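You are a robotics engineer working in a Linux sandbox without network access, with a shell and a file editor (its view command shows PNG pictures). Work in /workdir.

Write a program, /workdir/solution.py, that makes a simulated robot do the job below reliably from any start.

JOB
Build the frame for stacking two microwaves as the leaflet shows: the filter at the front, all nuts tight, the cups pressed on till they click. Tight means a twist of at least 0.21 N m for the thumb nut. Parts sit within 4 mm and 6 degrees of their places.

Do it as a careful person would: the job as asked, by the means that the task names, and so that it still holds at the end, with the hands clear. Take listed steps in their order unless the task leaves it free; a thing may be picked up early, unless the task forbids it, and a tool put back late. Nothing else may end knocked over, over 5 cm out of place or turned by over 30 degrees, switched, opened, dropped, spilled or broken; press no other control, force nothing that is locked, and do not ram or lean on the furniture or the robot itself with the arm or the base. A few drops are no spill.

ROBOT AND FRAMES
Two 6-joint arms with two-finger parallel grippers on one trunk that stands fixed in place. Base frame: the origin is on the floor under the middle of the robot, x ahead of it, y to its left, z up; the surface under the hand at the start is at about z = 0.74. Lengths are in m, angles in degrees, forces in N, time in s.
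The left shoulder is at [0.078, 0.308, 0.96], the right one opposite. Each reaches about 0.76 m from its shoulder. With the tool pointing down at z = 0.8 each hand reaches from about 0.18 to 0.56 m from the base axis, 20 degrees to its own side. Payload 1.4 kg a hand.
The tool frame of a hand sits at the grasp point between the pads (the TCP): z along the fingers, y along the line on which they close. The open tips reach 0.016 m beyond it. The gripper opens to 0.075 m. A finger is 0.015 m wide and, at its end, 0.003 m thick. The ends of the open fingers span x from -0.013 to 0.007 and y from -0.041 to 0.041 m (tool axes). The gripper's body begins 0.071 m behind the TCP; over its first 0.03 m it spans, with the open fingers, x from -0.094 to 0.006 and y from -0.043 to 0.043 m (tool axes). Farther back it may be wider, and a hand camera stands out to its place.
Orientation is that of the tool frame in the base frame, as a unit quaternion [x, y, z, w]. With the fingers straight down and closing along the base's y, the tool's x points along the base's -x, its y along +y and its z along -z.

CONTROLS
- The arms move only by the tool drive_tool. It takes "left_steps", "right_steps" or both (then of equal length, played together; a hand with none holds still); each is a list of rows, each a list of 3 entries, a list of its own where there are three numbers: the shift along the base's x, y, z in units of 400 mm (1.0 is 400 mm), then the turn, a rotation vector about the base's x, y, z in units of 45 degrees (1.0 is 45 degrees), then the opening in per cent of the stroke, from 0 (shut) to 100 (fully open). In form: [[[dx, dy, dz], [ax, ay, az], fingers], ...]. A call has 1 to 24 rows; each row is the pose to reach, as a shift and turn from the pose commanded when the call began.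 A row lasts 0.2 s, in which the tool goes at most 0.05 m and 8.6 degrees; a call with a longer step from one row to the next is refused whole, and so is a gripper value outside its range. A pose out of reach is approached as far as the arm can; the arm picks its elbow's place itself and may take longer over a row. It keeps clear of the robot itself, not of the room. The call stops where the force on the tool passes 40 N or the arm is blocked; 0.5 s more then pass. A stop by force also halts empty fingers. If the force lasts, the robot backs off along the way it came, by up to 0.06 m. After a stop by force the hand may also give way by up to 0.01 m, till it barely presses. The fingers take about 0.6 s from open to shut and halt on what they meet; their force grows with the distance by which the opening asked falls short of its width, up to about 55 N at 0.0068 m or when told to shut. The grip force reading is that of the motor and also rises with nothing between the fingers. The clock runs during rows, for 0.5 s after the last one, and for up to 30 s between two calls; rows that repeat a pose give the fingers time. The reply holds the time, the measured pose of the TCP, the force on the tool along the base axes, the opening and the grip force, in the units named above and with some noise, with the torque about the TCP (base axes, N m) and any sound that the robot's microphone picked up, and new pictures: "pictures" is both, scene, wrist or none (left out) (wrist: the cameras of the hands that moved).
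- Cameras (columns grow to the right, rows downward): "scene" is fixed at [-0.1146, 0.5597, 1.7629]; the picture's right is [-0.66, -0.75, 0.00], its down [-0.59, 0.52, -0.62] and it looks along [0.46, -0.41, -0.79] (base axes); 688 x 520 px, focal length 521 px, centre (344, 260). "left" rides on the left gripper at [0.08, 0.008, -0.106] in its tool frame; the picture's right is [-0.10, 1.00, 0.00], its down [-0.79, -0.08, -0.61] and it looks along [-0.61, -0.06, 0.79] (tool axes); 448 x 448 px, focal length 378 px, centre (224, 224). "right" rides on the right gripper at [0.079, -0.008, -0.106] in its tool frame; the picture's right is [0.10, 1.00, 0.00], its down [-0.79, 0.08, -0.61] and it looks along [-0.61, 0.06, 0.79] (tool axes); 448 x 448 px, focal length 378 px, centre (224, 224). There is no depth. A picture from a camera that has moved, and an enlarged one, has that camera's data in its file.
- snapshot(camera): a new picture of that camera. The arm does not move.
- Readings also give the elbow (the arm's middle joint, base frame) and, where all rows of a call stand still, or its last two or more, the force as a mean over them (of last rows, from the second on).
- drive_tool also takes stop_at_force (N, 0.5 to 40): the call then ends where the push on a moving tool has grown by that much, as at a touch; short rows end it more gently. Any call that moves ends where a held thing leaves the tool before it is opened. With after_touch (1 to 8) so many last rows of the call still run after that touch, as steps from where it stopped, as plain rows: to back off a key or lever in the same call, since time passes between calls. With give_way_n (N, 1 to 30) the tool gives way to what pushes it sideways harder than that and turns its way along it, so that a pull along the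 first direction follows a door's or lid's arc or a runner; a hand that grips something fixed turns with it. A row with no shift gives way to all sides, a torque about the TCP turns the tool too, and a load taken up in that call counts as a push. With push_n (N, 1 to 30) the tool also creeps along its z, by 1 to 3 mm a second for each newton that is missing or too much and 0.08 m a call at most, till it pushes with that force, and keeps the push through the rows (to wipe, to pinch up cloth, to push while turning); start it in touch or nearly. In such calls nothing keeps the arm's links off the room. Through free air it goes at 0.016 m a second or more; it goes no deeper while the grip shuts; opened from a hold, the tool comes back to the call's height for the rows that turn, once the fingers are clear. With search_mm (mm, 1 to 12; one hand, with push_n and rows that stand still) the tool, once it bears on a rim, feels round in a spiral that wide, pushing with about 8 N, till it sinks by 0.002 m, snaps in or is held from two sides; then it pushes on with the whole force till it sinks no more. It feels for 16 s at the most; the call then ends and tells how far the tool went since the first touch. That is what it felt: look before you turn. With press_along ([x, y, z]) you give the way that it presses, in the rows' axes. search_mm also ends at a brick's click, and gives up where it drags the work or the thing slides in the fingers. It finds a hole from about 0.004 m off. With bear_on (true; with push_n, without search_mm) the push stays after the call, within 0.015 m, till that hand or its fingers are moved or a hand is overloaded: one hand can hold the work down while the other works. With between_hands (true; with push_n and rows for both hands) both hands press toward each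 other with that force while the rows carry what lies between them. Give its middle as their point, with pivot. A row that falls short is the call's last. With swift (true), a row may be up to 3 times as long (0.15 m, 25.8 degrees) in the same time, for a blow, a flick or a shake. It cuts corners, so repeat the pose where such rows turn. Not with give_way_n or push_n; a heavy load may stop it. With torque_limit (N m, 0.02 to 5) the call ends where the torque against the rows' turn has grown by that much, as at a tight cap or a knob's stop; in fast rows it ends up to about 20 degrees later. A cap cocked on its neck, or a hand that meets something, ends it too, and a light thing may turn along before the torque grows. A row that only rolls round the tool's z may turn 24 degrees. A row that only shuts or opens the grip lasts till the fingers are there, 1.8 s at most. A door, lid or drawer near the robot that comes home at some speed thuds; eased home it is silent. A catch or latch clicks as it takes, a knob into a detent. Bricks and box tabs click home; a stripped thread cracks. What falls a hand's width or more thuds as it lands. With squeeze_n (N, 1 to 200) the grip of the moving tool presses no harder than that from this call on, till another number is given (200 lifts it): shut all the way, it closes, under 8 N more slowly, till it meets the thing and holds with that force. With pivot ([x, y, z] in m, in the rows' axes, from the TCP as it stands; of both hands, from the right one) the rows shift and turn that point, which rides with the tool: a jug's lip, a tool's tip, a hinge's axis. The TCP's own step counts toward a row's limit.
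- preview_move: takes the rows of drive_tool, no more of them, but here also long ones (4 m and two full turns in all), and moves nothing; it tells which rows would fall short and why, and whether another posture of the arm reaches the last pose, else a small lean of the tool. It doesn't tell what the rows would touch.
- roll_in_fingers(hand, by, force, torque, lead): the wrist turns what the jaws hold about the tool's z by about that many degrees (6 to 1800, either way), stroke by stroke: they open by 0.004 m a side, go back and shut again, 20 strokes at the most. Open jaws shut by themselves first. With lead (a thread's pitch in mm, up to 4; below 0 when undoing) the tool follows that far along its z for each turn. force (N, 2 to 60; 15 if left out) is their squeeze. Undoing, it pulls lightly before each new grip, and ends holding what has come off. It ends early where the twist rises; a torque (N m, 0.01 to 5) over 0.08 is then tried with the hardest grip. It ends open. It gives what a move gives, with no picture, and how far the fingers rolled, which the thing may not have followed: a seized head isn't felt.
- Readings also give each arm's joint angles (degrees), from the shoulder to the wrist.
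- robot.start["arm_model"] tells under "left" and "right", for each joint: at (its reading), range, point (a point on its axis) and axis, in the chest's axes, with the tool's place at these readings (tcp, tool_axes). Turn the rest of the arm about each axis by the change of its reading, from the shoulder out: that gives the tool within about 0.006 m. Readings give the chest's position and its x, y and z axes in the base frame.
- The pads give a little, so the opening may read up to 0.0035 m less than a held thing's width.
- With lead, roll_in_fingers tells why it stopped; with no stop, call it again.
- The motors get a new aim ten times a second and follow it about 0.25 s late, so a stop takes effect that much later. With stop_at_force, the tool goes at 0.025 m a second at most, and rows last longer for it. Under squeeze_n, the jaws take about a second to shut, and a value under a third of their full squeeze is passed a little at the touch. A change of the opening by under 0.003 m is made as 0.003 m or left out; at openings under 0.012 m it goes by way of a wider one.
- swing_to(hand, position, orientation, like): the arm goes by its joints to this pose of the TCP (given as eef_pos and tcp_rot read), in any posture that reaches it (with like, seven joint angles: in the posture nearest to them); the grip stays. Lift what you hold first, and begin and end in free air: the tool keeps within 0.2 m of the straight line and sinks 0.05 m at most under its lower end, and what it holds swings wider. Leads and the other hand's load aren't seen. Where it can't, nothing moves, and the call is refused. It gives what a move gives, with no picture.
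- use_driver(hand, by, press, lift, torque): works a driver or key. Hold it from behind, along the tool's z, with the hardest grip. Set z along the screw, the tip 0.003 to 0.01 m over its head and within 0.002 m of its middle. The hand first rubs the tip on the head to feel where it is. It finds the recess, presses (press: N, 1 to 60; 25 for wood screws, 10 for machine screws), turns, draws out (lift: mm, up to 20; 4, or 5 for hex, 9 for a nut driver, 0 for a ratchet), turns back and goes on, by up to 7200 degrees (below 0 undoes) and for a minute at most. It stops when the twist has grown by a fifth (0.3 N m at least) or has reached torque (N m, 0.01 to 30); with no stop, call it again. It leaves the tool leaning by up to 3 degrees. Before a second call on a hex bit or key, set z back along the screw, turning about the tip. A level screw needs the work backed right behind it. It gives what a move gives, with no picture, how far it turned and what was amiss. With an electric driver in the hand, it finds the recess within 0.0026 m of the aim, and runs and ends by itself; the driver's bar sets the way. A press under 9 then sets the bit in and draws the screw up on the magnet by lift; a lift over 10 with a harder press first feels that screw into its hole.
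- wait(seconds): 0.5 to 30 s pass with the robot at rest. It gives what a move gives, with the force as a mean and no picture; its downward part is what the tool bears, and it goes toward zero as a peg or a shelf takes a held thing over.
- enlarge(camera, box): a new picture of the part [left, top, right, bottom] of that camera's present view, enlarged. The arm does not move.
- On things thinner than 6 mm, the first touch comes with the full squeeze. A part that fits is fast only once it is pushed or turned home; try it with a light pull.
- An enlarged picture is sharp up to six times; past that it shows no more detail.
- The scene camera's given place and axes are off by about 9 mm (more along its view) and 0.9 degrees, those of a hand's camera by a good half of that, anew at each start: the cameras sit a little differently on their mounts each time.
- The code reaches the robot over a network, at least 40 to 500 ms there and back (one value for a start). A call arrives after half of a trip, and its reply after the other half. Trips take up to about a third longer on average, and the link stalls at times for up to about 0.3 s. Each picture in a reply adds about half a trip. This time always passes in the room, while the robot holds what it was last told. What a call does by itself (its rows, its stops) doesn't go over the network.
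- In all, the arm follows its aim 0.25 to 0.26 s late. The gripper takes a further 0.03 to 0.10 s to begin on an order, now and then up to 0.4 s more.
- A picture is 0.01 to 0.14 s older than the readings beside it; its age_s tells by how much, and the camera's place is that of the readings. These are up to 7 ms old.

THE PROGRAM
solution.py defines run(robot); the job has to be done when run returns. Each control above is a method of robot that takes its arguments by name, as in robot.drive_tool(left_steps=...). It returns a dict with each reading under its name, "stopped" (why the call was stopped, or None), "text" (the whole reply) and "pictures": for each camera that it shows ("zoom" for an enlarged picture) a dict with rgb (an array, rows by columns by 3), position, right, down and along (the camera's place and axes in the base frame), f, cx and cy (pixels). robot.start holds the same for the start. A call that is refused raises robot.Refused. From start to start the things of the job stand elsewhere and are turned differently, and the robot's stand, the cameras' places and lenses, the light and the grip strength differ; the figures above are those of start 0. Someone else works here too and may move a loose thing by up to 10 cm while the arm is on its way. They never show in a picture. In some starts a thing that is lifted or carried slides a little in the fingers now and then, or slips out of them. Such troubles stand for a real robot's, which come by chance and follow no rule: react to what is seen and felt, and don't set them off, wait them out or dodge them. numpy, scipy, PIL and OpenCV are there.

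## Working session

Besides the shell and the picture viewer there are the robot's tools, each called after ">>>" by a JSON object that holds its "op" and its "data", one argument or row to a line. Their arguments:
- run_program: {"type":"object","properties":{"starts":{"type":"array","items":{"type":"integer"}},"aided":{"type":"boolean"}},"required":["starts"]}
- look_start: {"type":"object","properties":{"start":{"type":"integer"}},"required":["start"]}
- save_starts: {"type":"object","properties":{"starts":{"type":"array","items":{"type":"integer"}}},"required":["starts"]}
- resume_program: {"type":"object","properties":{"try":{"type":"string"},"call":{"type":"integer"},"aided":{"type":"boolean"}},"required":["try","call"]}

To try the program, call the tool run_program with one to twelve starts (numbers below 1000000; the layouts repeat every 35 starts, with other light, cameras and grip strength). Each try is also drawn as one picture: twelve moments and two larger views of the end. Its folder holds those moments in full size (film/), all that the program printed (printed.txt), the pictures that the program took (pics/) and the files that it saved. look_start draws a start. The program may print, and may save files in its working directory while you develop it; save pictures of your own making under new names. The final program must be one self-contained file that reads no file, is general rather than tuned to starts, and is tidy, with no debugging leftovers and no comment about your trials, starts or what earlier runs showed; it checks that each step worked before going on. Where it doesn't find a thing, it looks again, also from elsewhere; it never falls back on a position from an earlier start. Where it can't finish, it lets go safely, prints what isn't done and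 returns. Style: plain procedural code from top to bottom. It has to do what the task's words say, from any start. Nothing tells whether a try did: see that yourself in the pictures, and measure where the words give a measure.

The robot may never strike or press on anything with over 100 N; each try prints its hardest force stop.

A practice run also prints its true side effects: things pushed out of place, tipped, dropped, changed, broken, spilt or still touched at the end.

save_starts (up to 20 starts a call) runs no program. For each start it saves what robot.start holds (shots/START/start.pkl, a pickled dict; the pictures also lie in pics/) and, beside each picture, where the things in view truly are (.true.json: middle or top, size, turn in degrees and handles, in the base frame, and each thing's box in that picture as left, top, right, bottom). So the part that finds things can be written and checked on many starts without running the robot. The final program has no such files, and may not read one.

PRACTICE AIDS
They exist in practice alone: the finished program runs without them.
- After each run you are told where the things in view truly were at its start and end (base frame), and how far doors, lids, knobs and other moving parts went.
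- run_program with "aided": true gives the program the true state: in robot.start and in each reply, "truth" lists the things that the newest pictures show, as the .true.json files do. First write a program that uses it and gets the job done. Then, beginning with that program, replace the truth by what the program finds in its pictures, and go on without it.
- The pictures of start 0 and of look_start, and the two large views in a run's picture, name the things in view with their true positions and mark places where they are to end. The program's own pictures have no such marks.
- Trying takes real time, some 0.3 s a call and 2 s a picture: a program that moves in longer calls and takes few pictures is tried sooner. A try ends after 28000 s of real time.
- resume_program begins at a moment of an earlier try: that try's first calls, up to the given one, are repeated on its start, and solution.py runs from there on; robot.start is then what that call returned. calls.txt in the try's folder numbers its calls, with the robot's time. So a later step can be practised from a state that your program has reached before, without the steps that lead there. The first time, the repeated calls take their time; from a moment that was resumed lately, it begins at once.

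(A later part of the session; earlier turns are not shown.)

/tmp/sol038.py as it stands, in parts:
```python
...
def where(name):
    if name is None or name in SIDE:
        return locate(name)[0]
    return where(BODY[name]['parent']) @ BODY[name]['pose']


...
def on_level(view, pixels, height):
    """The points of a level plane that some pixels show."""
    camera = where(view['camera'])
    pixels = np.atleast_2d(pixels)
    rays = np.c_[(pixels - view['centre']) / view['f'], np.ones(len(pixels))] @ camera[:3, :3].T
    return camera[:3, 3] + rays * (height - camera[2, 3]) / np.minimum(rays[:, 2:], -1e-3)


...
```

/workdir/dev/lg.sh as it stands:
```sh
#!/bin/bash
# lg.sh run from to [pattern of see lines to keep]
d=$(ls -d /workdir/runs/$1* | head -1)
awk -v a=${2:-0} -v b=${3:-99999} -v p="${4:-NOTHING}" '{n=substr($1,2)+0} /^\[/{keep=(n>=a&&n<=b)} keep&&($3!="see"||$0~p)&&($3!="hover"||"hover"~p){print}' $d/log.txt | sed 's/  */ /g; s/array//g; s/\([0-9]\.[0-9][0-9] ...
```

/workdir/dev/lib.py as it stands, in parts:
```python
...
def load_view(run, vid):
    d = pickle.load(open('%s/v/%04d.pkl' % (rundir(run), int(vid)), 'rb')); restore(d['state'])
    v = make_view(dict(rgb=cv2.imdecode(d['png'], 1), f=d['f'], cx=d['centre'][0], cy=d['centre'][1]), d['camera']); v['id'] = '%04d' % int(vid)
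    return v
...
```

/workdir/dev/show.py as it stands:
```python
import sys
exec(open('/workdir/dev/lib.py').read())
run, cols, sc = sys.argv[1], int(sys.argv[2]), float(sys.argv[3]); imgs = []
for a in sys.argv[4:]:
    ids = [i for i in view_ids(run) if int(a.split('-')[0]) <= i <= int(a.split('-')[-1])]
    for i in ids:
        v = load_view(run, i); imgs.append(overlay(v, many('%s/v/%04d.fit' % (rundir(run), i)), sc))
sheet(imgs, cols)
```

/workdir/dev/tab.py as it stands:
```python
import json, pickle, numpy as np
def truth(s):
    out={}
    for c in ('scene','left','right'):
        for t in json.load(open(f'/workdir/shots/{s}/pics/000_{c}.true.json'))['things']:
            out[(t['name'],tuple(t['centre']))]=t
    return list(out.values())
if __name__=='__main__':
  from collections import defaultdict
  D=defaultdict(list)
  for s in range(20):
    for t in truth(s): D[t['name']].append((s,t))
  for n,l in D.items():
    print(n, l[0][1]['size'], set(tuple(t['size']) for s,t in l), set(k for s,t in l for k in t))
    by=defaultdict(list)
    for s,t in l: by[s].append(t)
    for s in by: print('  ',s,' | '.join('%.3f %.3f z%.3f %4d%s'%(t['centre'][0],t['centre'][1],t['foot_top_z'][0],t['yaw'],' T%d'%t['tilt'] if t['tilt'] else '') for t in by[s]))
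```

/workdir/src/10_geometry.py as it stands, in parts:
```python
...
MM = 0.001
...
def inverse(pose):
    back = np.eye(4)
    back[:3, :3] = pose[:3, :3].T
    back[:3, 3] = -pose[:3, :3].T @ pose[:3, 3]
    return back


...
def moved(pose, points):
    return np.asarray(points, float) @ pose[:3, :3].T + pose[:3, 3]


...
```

View /workdir/m.png

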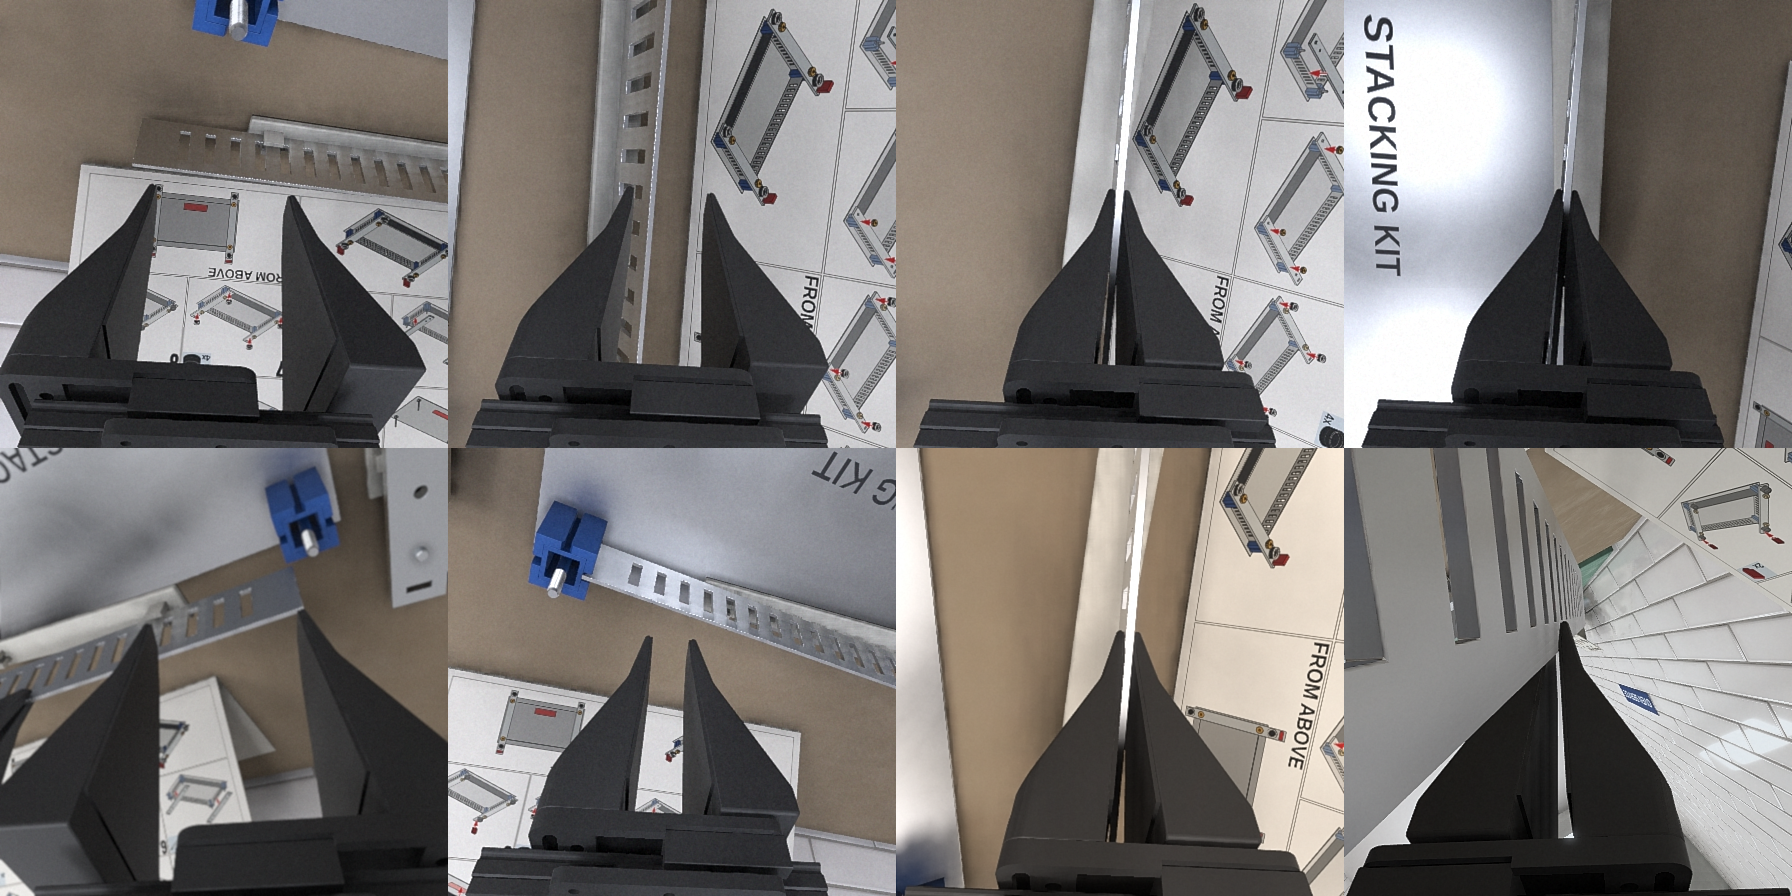

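```bash
cd /workdir; python3 - <<'EOF'
import cv2,glob,numpy as np
ims=[]
for r in ('042_start36','043_start37','044_start39','045_start44','041_start36','041_start37','041_start39','041_start41','038_start16','038_start5','038_start7','038_start3'):
    f=sorted(glob.glob('/workdir/runs/%s/film/*'%r))[-1]; im=cv2.imread(f)
    im=cv2.resize(im,(688,520))[90:380,120:560]; im=np.ascontiguousarray(im); cv2.putText(im,r,(2,14),0,0.5,(0,255,255),1); ims.append(im)
cv2.imwrite('m.png',np.vstack([np.hstack(ims[i:i+4]) for i in (0,4,8)]))
print(cv2.imread(f).shape)
EOF
```

```text
(400, 640, 3)
```

View /workdir/m.png

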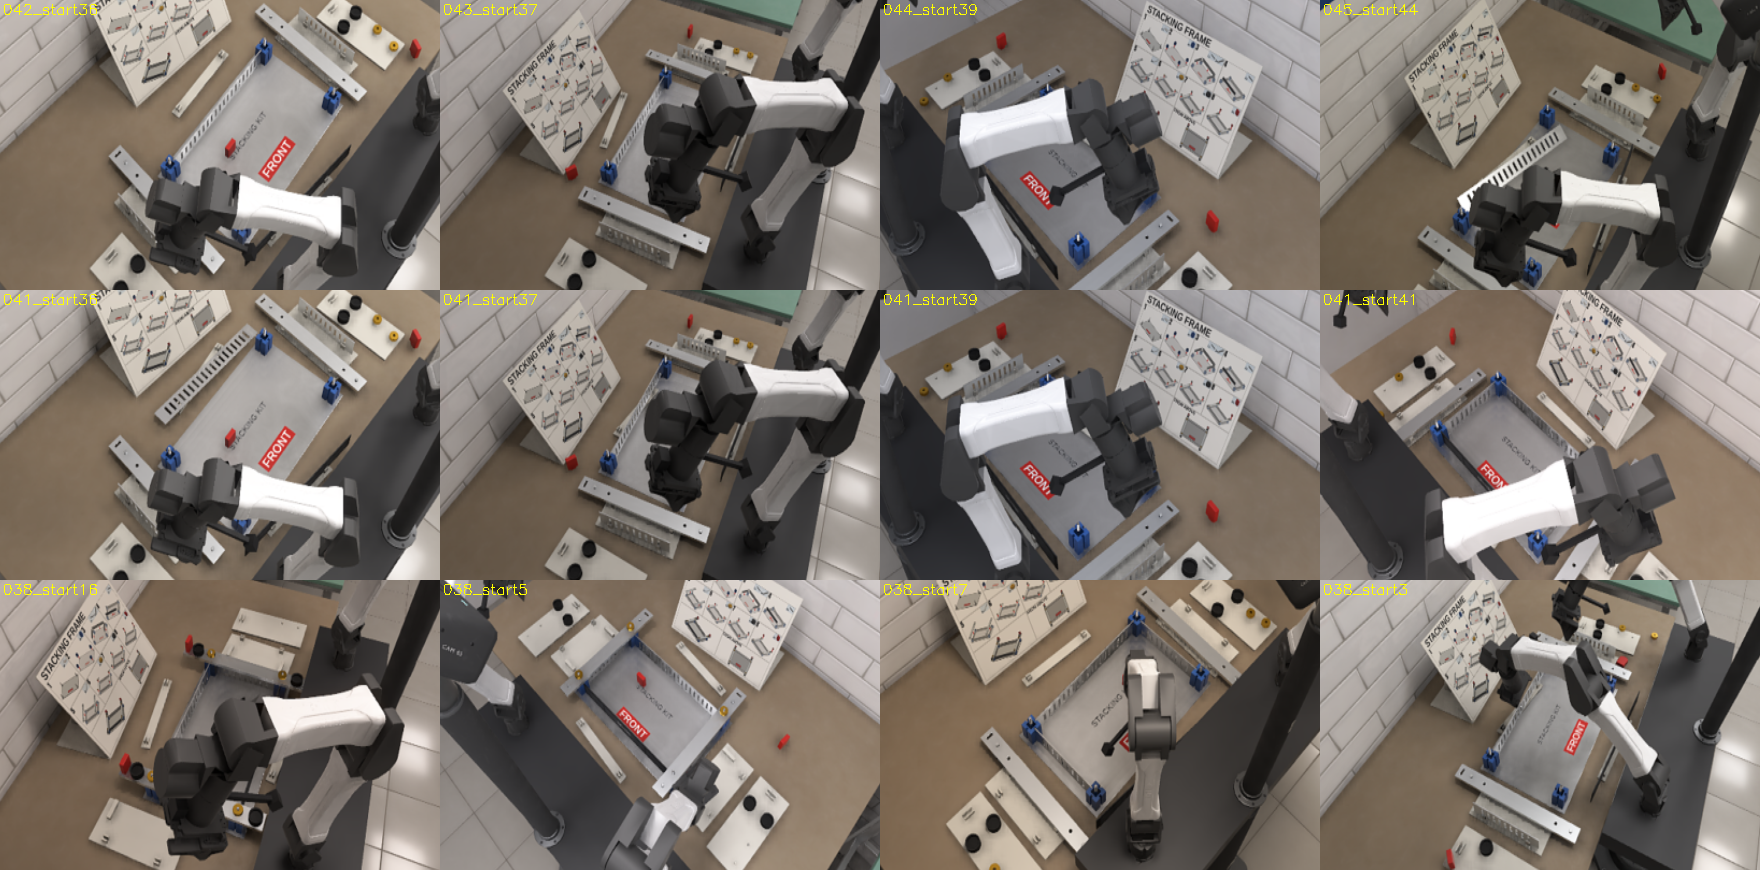

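```bash
cd /workdir; python3 - <<'EOF'
exec(open('/workdir/dev/lib.py').read())
ims=[]
for r,i,b in (('044',188,(100,70,220,190)),('044',161,(220,80,340,200)),('044',177,(90,110,210,230)),('044',221,(100,80,220,200))):
    v=load_view(r,i); ims.append(cv2.resize(v['rgb'][b[1]:b[3],b[0]:b[2]],None,fx=4,fy=4,interpolation=cv2.INTER_CUBIC))
cv2.imwrite('m.png',np.hstack(ims)[:,:,::-1])
v=load_view('044',188)
P=where('plate')
for px,z in (((171,96),0.751),((188,118),0.751),((0,160),0.751),((0,197),0.751)):
    print(px,(moved(inverse(P),on_level(v,np.array(px,float),z))/MM).round(1))
print(moved(inverse(P),where(v['camera'])[:3,3]))
EOF
bash dev/lg.sh 045 0 420 hover | head -70
```

```text
(171, 96) [[110.1 138.9  11. ]]
(188, 118) [[133.1 142.7  11. ]]
(0, 160) [[105.6 -33.3  11. ]]
(0, 197) [[140.2 -68.1  11. ]]
[-0.0143  0.2289  0.2935]
[298 682s] RESUMED /workdir/runs/041_start44/ck/0298_t6820_5_long_vent.pkl 682.0 682.0
[299 683s] CHECKPOINT 5 long vent real 591
[304 695s] grasp long vent 1 22 11.7 ('left', 'steep 63', 3, 'lean 21', ([12., 0., 26.]), ([ 22., 75., 48., 6., 47., -53.]))
[306 700s] grasp long vent 1 22 11.5 ('left', 'steep 63', 3, 'lean 21', ([12., 0., 26.]), ([ 22., 75., 47., 7., 47., -53.]))
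[309 705s] hover [[3.4, -0.3, 7.1]] 1.07
[310 708s] hover [[2.7, 0.2, 2.5]] 0.94
[311 709s] closed long vent 1 2.8 of 3.0 58.1 (-4.10 -1.33 0.99 | 0.53 -0.83 -0.41)
[312 712s] lifted [ -8.64 8.12 -52.88] [ -2.73 0.33 -10.00] [-6.8 2.9 -3.6]
[315 716s] FOLLOW 0.50 0.59 n 81 (-0.07 2.73 -0.76 | 0.11 0.04 0.32)
[315 716s] FOLLOW 0.50 0.50 n 74 (-1.12 -2.51 0.01 | -0.00 -0.05 0.27)
[321 729s] FOLLOW 0.33 0.44 n 93 (-2.99 -0.14 -0.40 | 0.07 -0.01 -0.06)
[321 729s] FOLLOW 0.33 0.49 n 95 (-7.17 0.93 -0.39 | 0.04 -0.06 1.07)
[322 731s] at [[12.3, -4.7, 83.1], [17.1, -5.3, 61.0]] [ 5.4 -2. -2.1]
[322 731s] hover [[17.7, -4.6, 8.0]] 4.40
[323 734s] hover [[15.7, -3.4, 6.4]] 3.82
[324 736s] hover [[13.6, -3.6, -3.3]] 3.19
[325 739s] hover [[10.3, -1.4, 0.2]] 2.45
[328 744s] at [[6.3, -6.1, 73.0], [10.9, -6.8, 50.2]] [ 4. -2. -1.5]
[330 751s] at [[11.9, -4.6, 75.0], [16.6, -5.3, 51.4]] [ 6.8 -1.8 -1.8]
[332 758s] at [[10.9, -4.8, 66.8], [18.3, -5.1, 51.4]] [11.2 -2.9 -1. ]
[337 765s] FOLLOW 0.39 0.59 n 108 (-2.34 1.64 -0.34 | 0.04 -0.05 -0.43)
[337 765s] FOLLOW 0.39 0.58 n 109 (2.66 8.27 -0.25 | 0.03 -0.13 -1.68)
[338 767s] at [[12.1, -6.5, 82.5], [14.8, -7.2, 59.1]] [ 9.9 -3. -2.8]
[338 767s] hover [[15.3, -6.4, 6.1]] 3.73
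[339 770s] hover [[-0.1, -2.1, 4.9]] 0.60
[340 772s] hover [[-9.3, 1.7, 1.2]] 2.70
[341 775s] hover [[-2.3, -0.1, -0.5]] 0.55
[344 780s] at [[3.6, -1.9, 68.1], [1.2, -2.2, 51.5]] [ 5.5 -1. 0.1]
[346 787s] at [[1.5, -4.3, 73.4], [4.9, -4.9, 51.7]] [ 6. -0.7 -1.8]
[348 794s] at [[-0.8, -4.5, 67.3], [2.3, -4.8, 51.6]] [ 9.7 -1.8 -0.6]
[353 801s] FOLLOW 0.72 0.77 n 118 (2.00 -5.61 -1.26 | 0.29 0.10 -0.24)
[353 801s] FOLLOW 0.72 0.81 n 116 (2.30 -11.36 -1.21 | 0.21 0.04 -0.35)
[354 803s] at [[-4.1, -5.8, 68.7], [-1.2, -6.2, 51.6]] [ 5.1 -1.3 -2.5]
[354 803s] hover [[-0.8, -4.5, -1.4]] 1.11
[355 806s] hover [[0.3, -1.4, 0.9]] 0.37
[357 808s] at [[-0.8, -1.7, 65.5], [-0.8, -2.2, 46.4]] [ 4. -1. -2.7]
[359 812s] at [[-1.2, -1.3, 60.4], [-0.8, -1.7, 41.9]] [ 2.3 0.8 -2.1]
[361 815s] hover [[-0.6, -4.1, 7.1]] 0.45
[362 818s] hover [[-0.3, -1.8, 1.2]] 0.32
[363 820s] hover [[-0.9, -1.5, 4.5]] 0.47
[364 823s] hover [[-0.6, -1.2, 6.2]] 0.43
[367 828s] at [[0.6, 2.4, 48.7], [-0.8, 1.9, 28.6]] [ 3.5 -1.2 -2.3]
[369 835s] at [[0.4, 2.8, 46.9], [0.3, 2.4, 29.2]] [ 5.1 -1.8 -3.8]
[371 838s] at [[0.9, 3.2, 46.1], [0.3, 2.9, 29.3]] [ 0.3 -1.2 -1.8]
[373 844s] at [[0.7, 2.5, 44.5], [-0.4, 2.2, 29.2]] [ 3.5 -0.4 -3.4]
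[375 848s] FOLLOW 0.67 0.88 n 145 (1.91 -0.13 0.46 | 0.03 0.02 -0.27)
[375 848s] at [[0.4, -1.2, 27.1], [-2.2, -1.4, 13.8]] [-7.3 2.6 2.4]
[377 855s] at [[-0.5, -1.3, 29.8], [-1.6, -1.9, 6.0]] [3.4 1.8 2.5]
[379 862s] at [[0.1, -0.7, 28.7], [-1.6, -1.3, 5.1]] [6.6 0.8 2.1]
[384 874s] FOLLOW 0.62 0.62 n 553 (1.93 0.68 0.13 | 0.15 -0.03 -0.41)
[384 874s] FOLLOW 0.62 0.62 n 555 (-1.08 -0.40 0.92 | 0.10 -0.08 0.19)
[384 874s] SEATED? long vent 1 True [[0.0, -0.2, 28.8], [-2.9, -1.2, 0.6]] 3.84
[389 887s] hover [[-0.3, 1.9, 3.0]] 0.16
[390 889s] hover [[-1.5, 1.4, 0.5]] 0.29
[401 906s] FOLLOW 0.65 0.65 n 625 (0.74 1.19 0.43 | 0.05 0.03 -0.26)
[401 906s] FOLLOW 0.65 0.65 n 622 (0.13 0.58 0.10 | 0.06 0.02 -0.03)
[401 906s] SEATED? long vent 1 True [[0.3, -1.1, 29.4], [-0.5, -2.0, 0.7]] 3.84
[405 913s] hover [[-1.8, 1.8, 1.8]] 0.20
[406 915s] hover [[-0.3, 2.1, 2.8]] 0.22
[417 932s] FOLLOW 0.63 0.64 n 619 (-0.08 -0.19 -0.39 | -0.08 0.04 0.01)
[417 932s] FOLLOW 0.63 0.66 n 618 (-0.94 -1.03 -1.07 | -0.11 0.13 0.33)
[417 932s] SEATED? long vent 1 True [[0.2, -1.0, 29.2], [-0.3, -1.9, 0.5]] 3.83
[417 932s] SETBACK a long vent does not sit in its place
```

View /workdir/m.png

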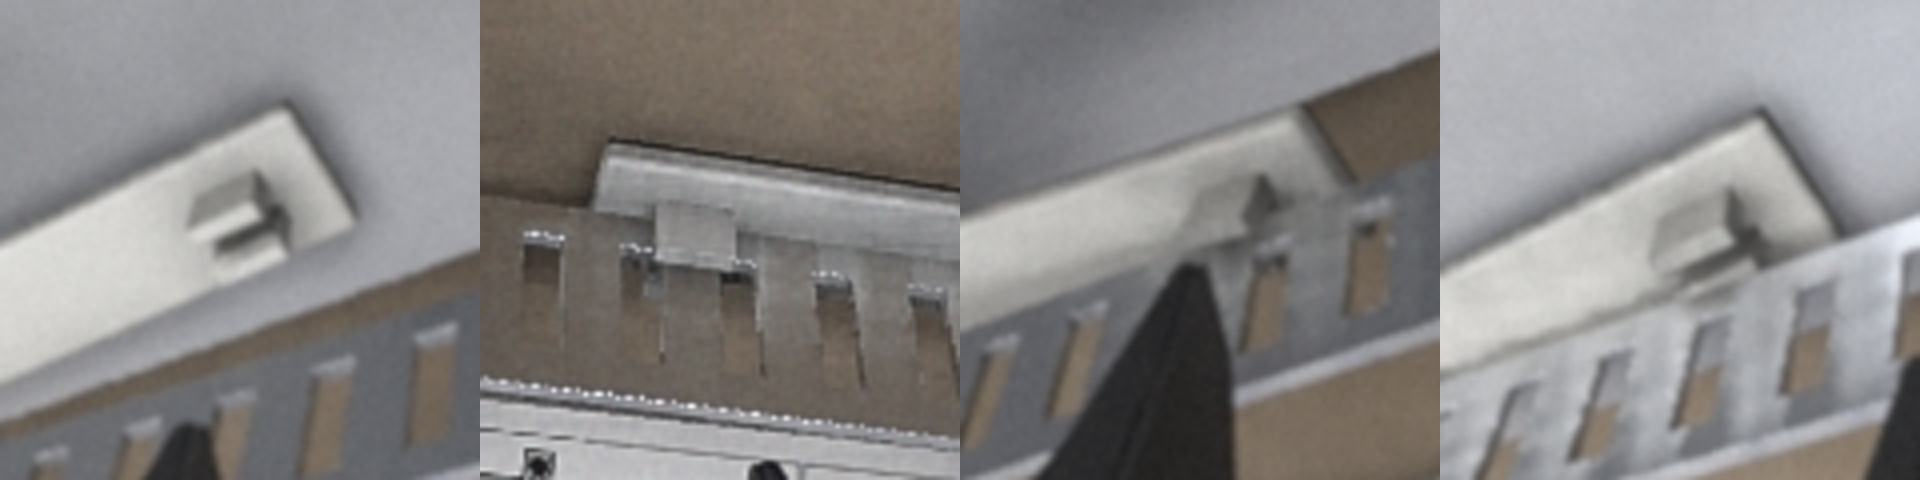

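```bash
cd /workdir; bash dev/lg.sh 043 201 216 'see|hover'; python3 dev/tru.py 043 200 290 long | head -30; python3 dev/show.py 043 4 1 204-214
```

```text
[201 387s] lifted [-10.38 2.24 -38.57] [4.68 0.10 1.49] [ 3.9 -1.1 -3.5]
[202 388s] see 0202 left long vent 1 OK sup 0.97 n 170 sur 0.0 (-2.28 -0.31 -0.01 | 0.64 -0.41 1.71) rank 0
[204 392s] see 0204 left pillar 2 OK sup 0.97 n 75 sur 2.1 (0.62 -1.26 -1.14 | -0.08 -0.18 0.06) 
[204 392s] see 0204 left long vent 1 OK sup 0.98 n 173 sur 0.0 (-2.13 -0.18 -0.24 | 0.56 -1.04 1.47) rank 0
[206 396s] see 0206 right plate OK sup 0.95 n 19 sur 1.2 (-0.50 -0.26 -0.26 | -0.01 0.07 -0.03) 
[206 396s] see 0206 right pillar 2 OK sup 0.99 n 124 sur 0.8 (0.01 0.01 0.01 | -0.06 -0.08 -0.04) 
[206 396s] see 0206 right long vent 1 OK sup 0.94 n 413 sur 3.0 (-2.65 0.16 -0.33 | 1.32 -0.72 1.09) rank 0
[208 400s] see 0208 right plate BAD sup 0.67 n 15 sur 1.4 (0.57 -0.18 0.26 | 0.02 -0.06 -0.08) 
[208 400s] see 0208 right pillar 4 OK sup 0.90 n 138 sur 3.1 (0.42 -1.96 -2.58 | -0.26 -0.16 0.08) 
[208 400s] see 0208 right long vent 1 OK sup 0.83 n 344 sur 1.3 (0.19 0.46 -0.04 | 0.08 -0.04 0.01) rank 0
[210 403s] see 0210 left plate OK sup 0.87 n 15 sur 3.0 (-0.03 0.24 -0.61 | 0.14 0.10 0.07) 
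[210 403s] see 0210 left pillar 2 OK sup 0.96 n 89 sur 1.5 (0.24 -0.47 0.04 | -0.03 0.01 0.06) 
[210 403s] see 0210 left long vent 1 OK sup 0.95 n 175 sur 0.0 (0.54 -0.48 -0.09 | -0.67 -0.09 0.11) rank 0
[211 404s] see 0211 right plate BAD sup 0.44 n 18 sur 0.3 (0.02 -0.02 -0.03 | -0.01 0.00 -0.00) 
[211 404s] see 0211 right pillar 4 OK sup 0.89 n 139 sur 0.6 (0.00 -0.02 -0.07 | -0.00 0.01 -0.01) 
[211 404s] see 0211 right long vent 1 OK sup 0.80 n 339 sur 2.8 (-0.92 -0.04 0.54 | -0.09 0.14 -0.08) rank 0
[211 404s] at [[0.2, -3.6, 88.4], [2.0, -4.2, 66.1]] [-2.2 0.5 -1.5]
[211 404s] hover [[1.2, -2.4, 13.1]] 0.98
[212 407s] hover [[0.2, -0.5, -0.7]] 0.44
[214 410s] see 0214 right plate BAD sup 0.41 n 17 sur 0.7 (0.04 -0.04 -0.06 | -0.02 0.01 -0.01) 
[214 410s] see 0214 right pillar 4 OK sup 0.87 n 130 sur 1.9 (0.05 0.20 0.04 | 0.05 -0.00 -0.01) 
[214 410s] see 0214 right long vent 1 OK sup 0.87 n 351 sur 2.4 (-0.68 -0.00 0.11 | 0.05 0.04 0.01) rank 0
[214 410s] at [[0.3, -2.5, 69.4], [3.0, -2.9, 49.8]] [-1.9 -0.1 1.1]
[216 416s] see 0216 right plate BAD sup 0.33 n 15 sur 0.6 (0.02 -0.02 -0.06 | -0.02 0.01 -0.00) 
[216 416s] see 0216 right pillar 4 OK sup 0.88 n 128 sur 1.2 (-0.03 -0.06 -0.03 | 0.01 -0.00 -0.08) 
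[216 416s] see 0216 right long vent 1 OK sup 0.87 n 348 sur 1.4 (2.32 -0.16 0.62 | 0.10 -0.04 0.05) rank 1
[216 416s] at [[-1.5, -0.9, 70.9], [1.3, -1.4, 50.3]] [-0.4 0.7 -1.6]
202 l long vent 1 est [229.9  15.4 107. ] yaw 101 tilt 25 true [229.  12. 107.] -78.0 24
204 l long vent 1 est [128.7  -1.1 100.4] yaw 90 tilt 3 true [128.  -3. 101.] -89.0 3
206 r long vent 1 est [127.9  -1.8 101.2] yaw 90 tilt 3 true [128.  -4. 102.] -89.0 3
208 r long vent 1 est [127.8  -4.5 101.3] yaw 91 tilt 2 true [128.  -4. 102.] -89.0 3
210 l long vent 1 est [129.7  -1.3 103.2] yaw 90 tilt 5 true [130.  -2. 104.] -90.0 5
211 r long vent 1 est [129.4  -1.8 103.7] yaw 90 tilt 5 true [130.  -2. 104.] -90.0 5
214 r long vent 1 est [130.4  -1.   86.4] yaw 90 tilt 4 true [131.  -1.  87.] -90.0 4
216 r long vent 1 est [128.5  -2.3  87. ] yaw 90 tilt 4 true [130.   1.  87.] -90.0 5
218 r long vent 1 est [131.4  -2.1  88.5] yaw 89 tilt 5 true [133.  -2.  87.] -90.0 5
221 r long vent 1 est [128.3  -2.9 100.5] yaw 89 tilt 3 true [130.  -3. 100.] -90.0 4
223 l long vent 1 est [128.1  -1.2  99.9] yaw 90 tilt 4 true [128.  -2. 100.] -90.0 5
224 r long vent 1 est [127.9  -1.3  99.4] yaw 90 tilt 4 true [128.  -2. 100.] -90.0 5
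228 r long vent 1 est [130.7  -0.8  86.2] yaw 90 tilt 4 true [132.   0.  87.] -89.0 4
230 r long vent 1 est [130.5  -3.1  88.9] yaw 90 tilt 5 true [132.   0.  88.] -90.0 5
232 r long vent 1 est [131.7  -1.9  88.4] yaw 90 tilt 5 true [133.  -1.  88.] -90.0 5
235 r long vent 1 est [129.1  -2.5 101.6] yaw 89 tilt 3 true [130.  -2. 101.] -90.0 4
237 l long vent 1 est [127.4  -1.4  94.7] yaw 90 tilt 4 true [127.  -2.  95.] -90.0 4
238 r long vent 1 est [127.1  -1.5  94.4] yaw 90 tilt 4 true [127.  -2.  95.] -90.0 4
242 r long vent 1 est [129.6  -0.8  87.5] yaw 90 tilt 4 true [130.   0.  88.] -90.0 5
244 r long vent 1 est [129.   -2.4  87.5] yaw 90 tilt 4 true [131.   0.  87.] -90.0 5
246 r long vent 1 est [129.9  -2.5  89. ] yaw 89 tilt 5 true [131.  -1.  88.] -90.0 5
250 l long vent 1 est [127.7  -1.2 102. ] yaw 90 tilt 3 true [128.  -1. 102.] -90.0 4
252 r long vent 1 est [127.4  -1.4 101.9] yaw 89 tilt 3 true [128.  -1. 102.] -90.0 4
254 r long vent 1 est [127.6  -1.8 101.3] yaw 89 tilt 3 true [128.  -1. 102.] -90.0 4
256 l long vent 1 est [128.2  -1.8 102.7] yaw 90 tilt 4 true [129.  -2. 103.] -90.0 5
257 r long vent 1 est [128.   -1.9 102.8] yaw 90 tilt 5 true [129.  -2. 103.] -90.0 5
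261 r long vent 1 est [130.1  -0.5  87.8] yaw 90 tilt 4 true [131.   0.  88.] -90.0 4
263 r long vent 1 est [129.9  -2.4  89. ] yaw 90 tilt 5 true [131.  -1.  88.] -90.0 5
265 r long vent 1 est [129.1  -2.6  87.7] yaw 90 tilt 4 true [131.  -1.  87.] -90.0 5
268 r long vent 1 est [128.5  -3.1 105.4] yaw 89 tilt 3 true [130.  -2. 105.] -90.0 4
```

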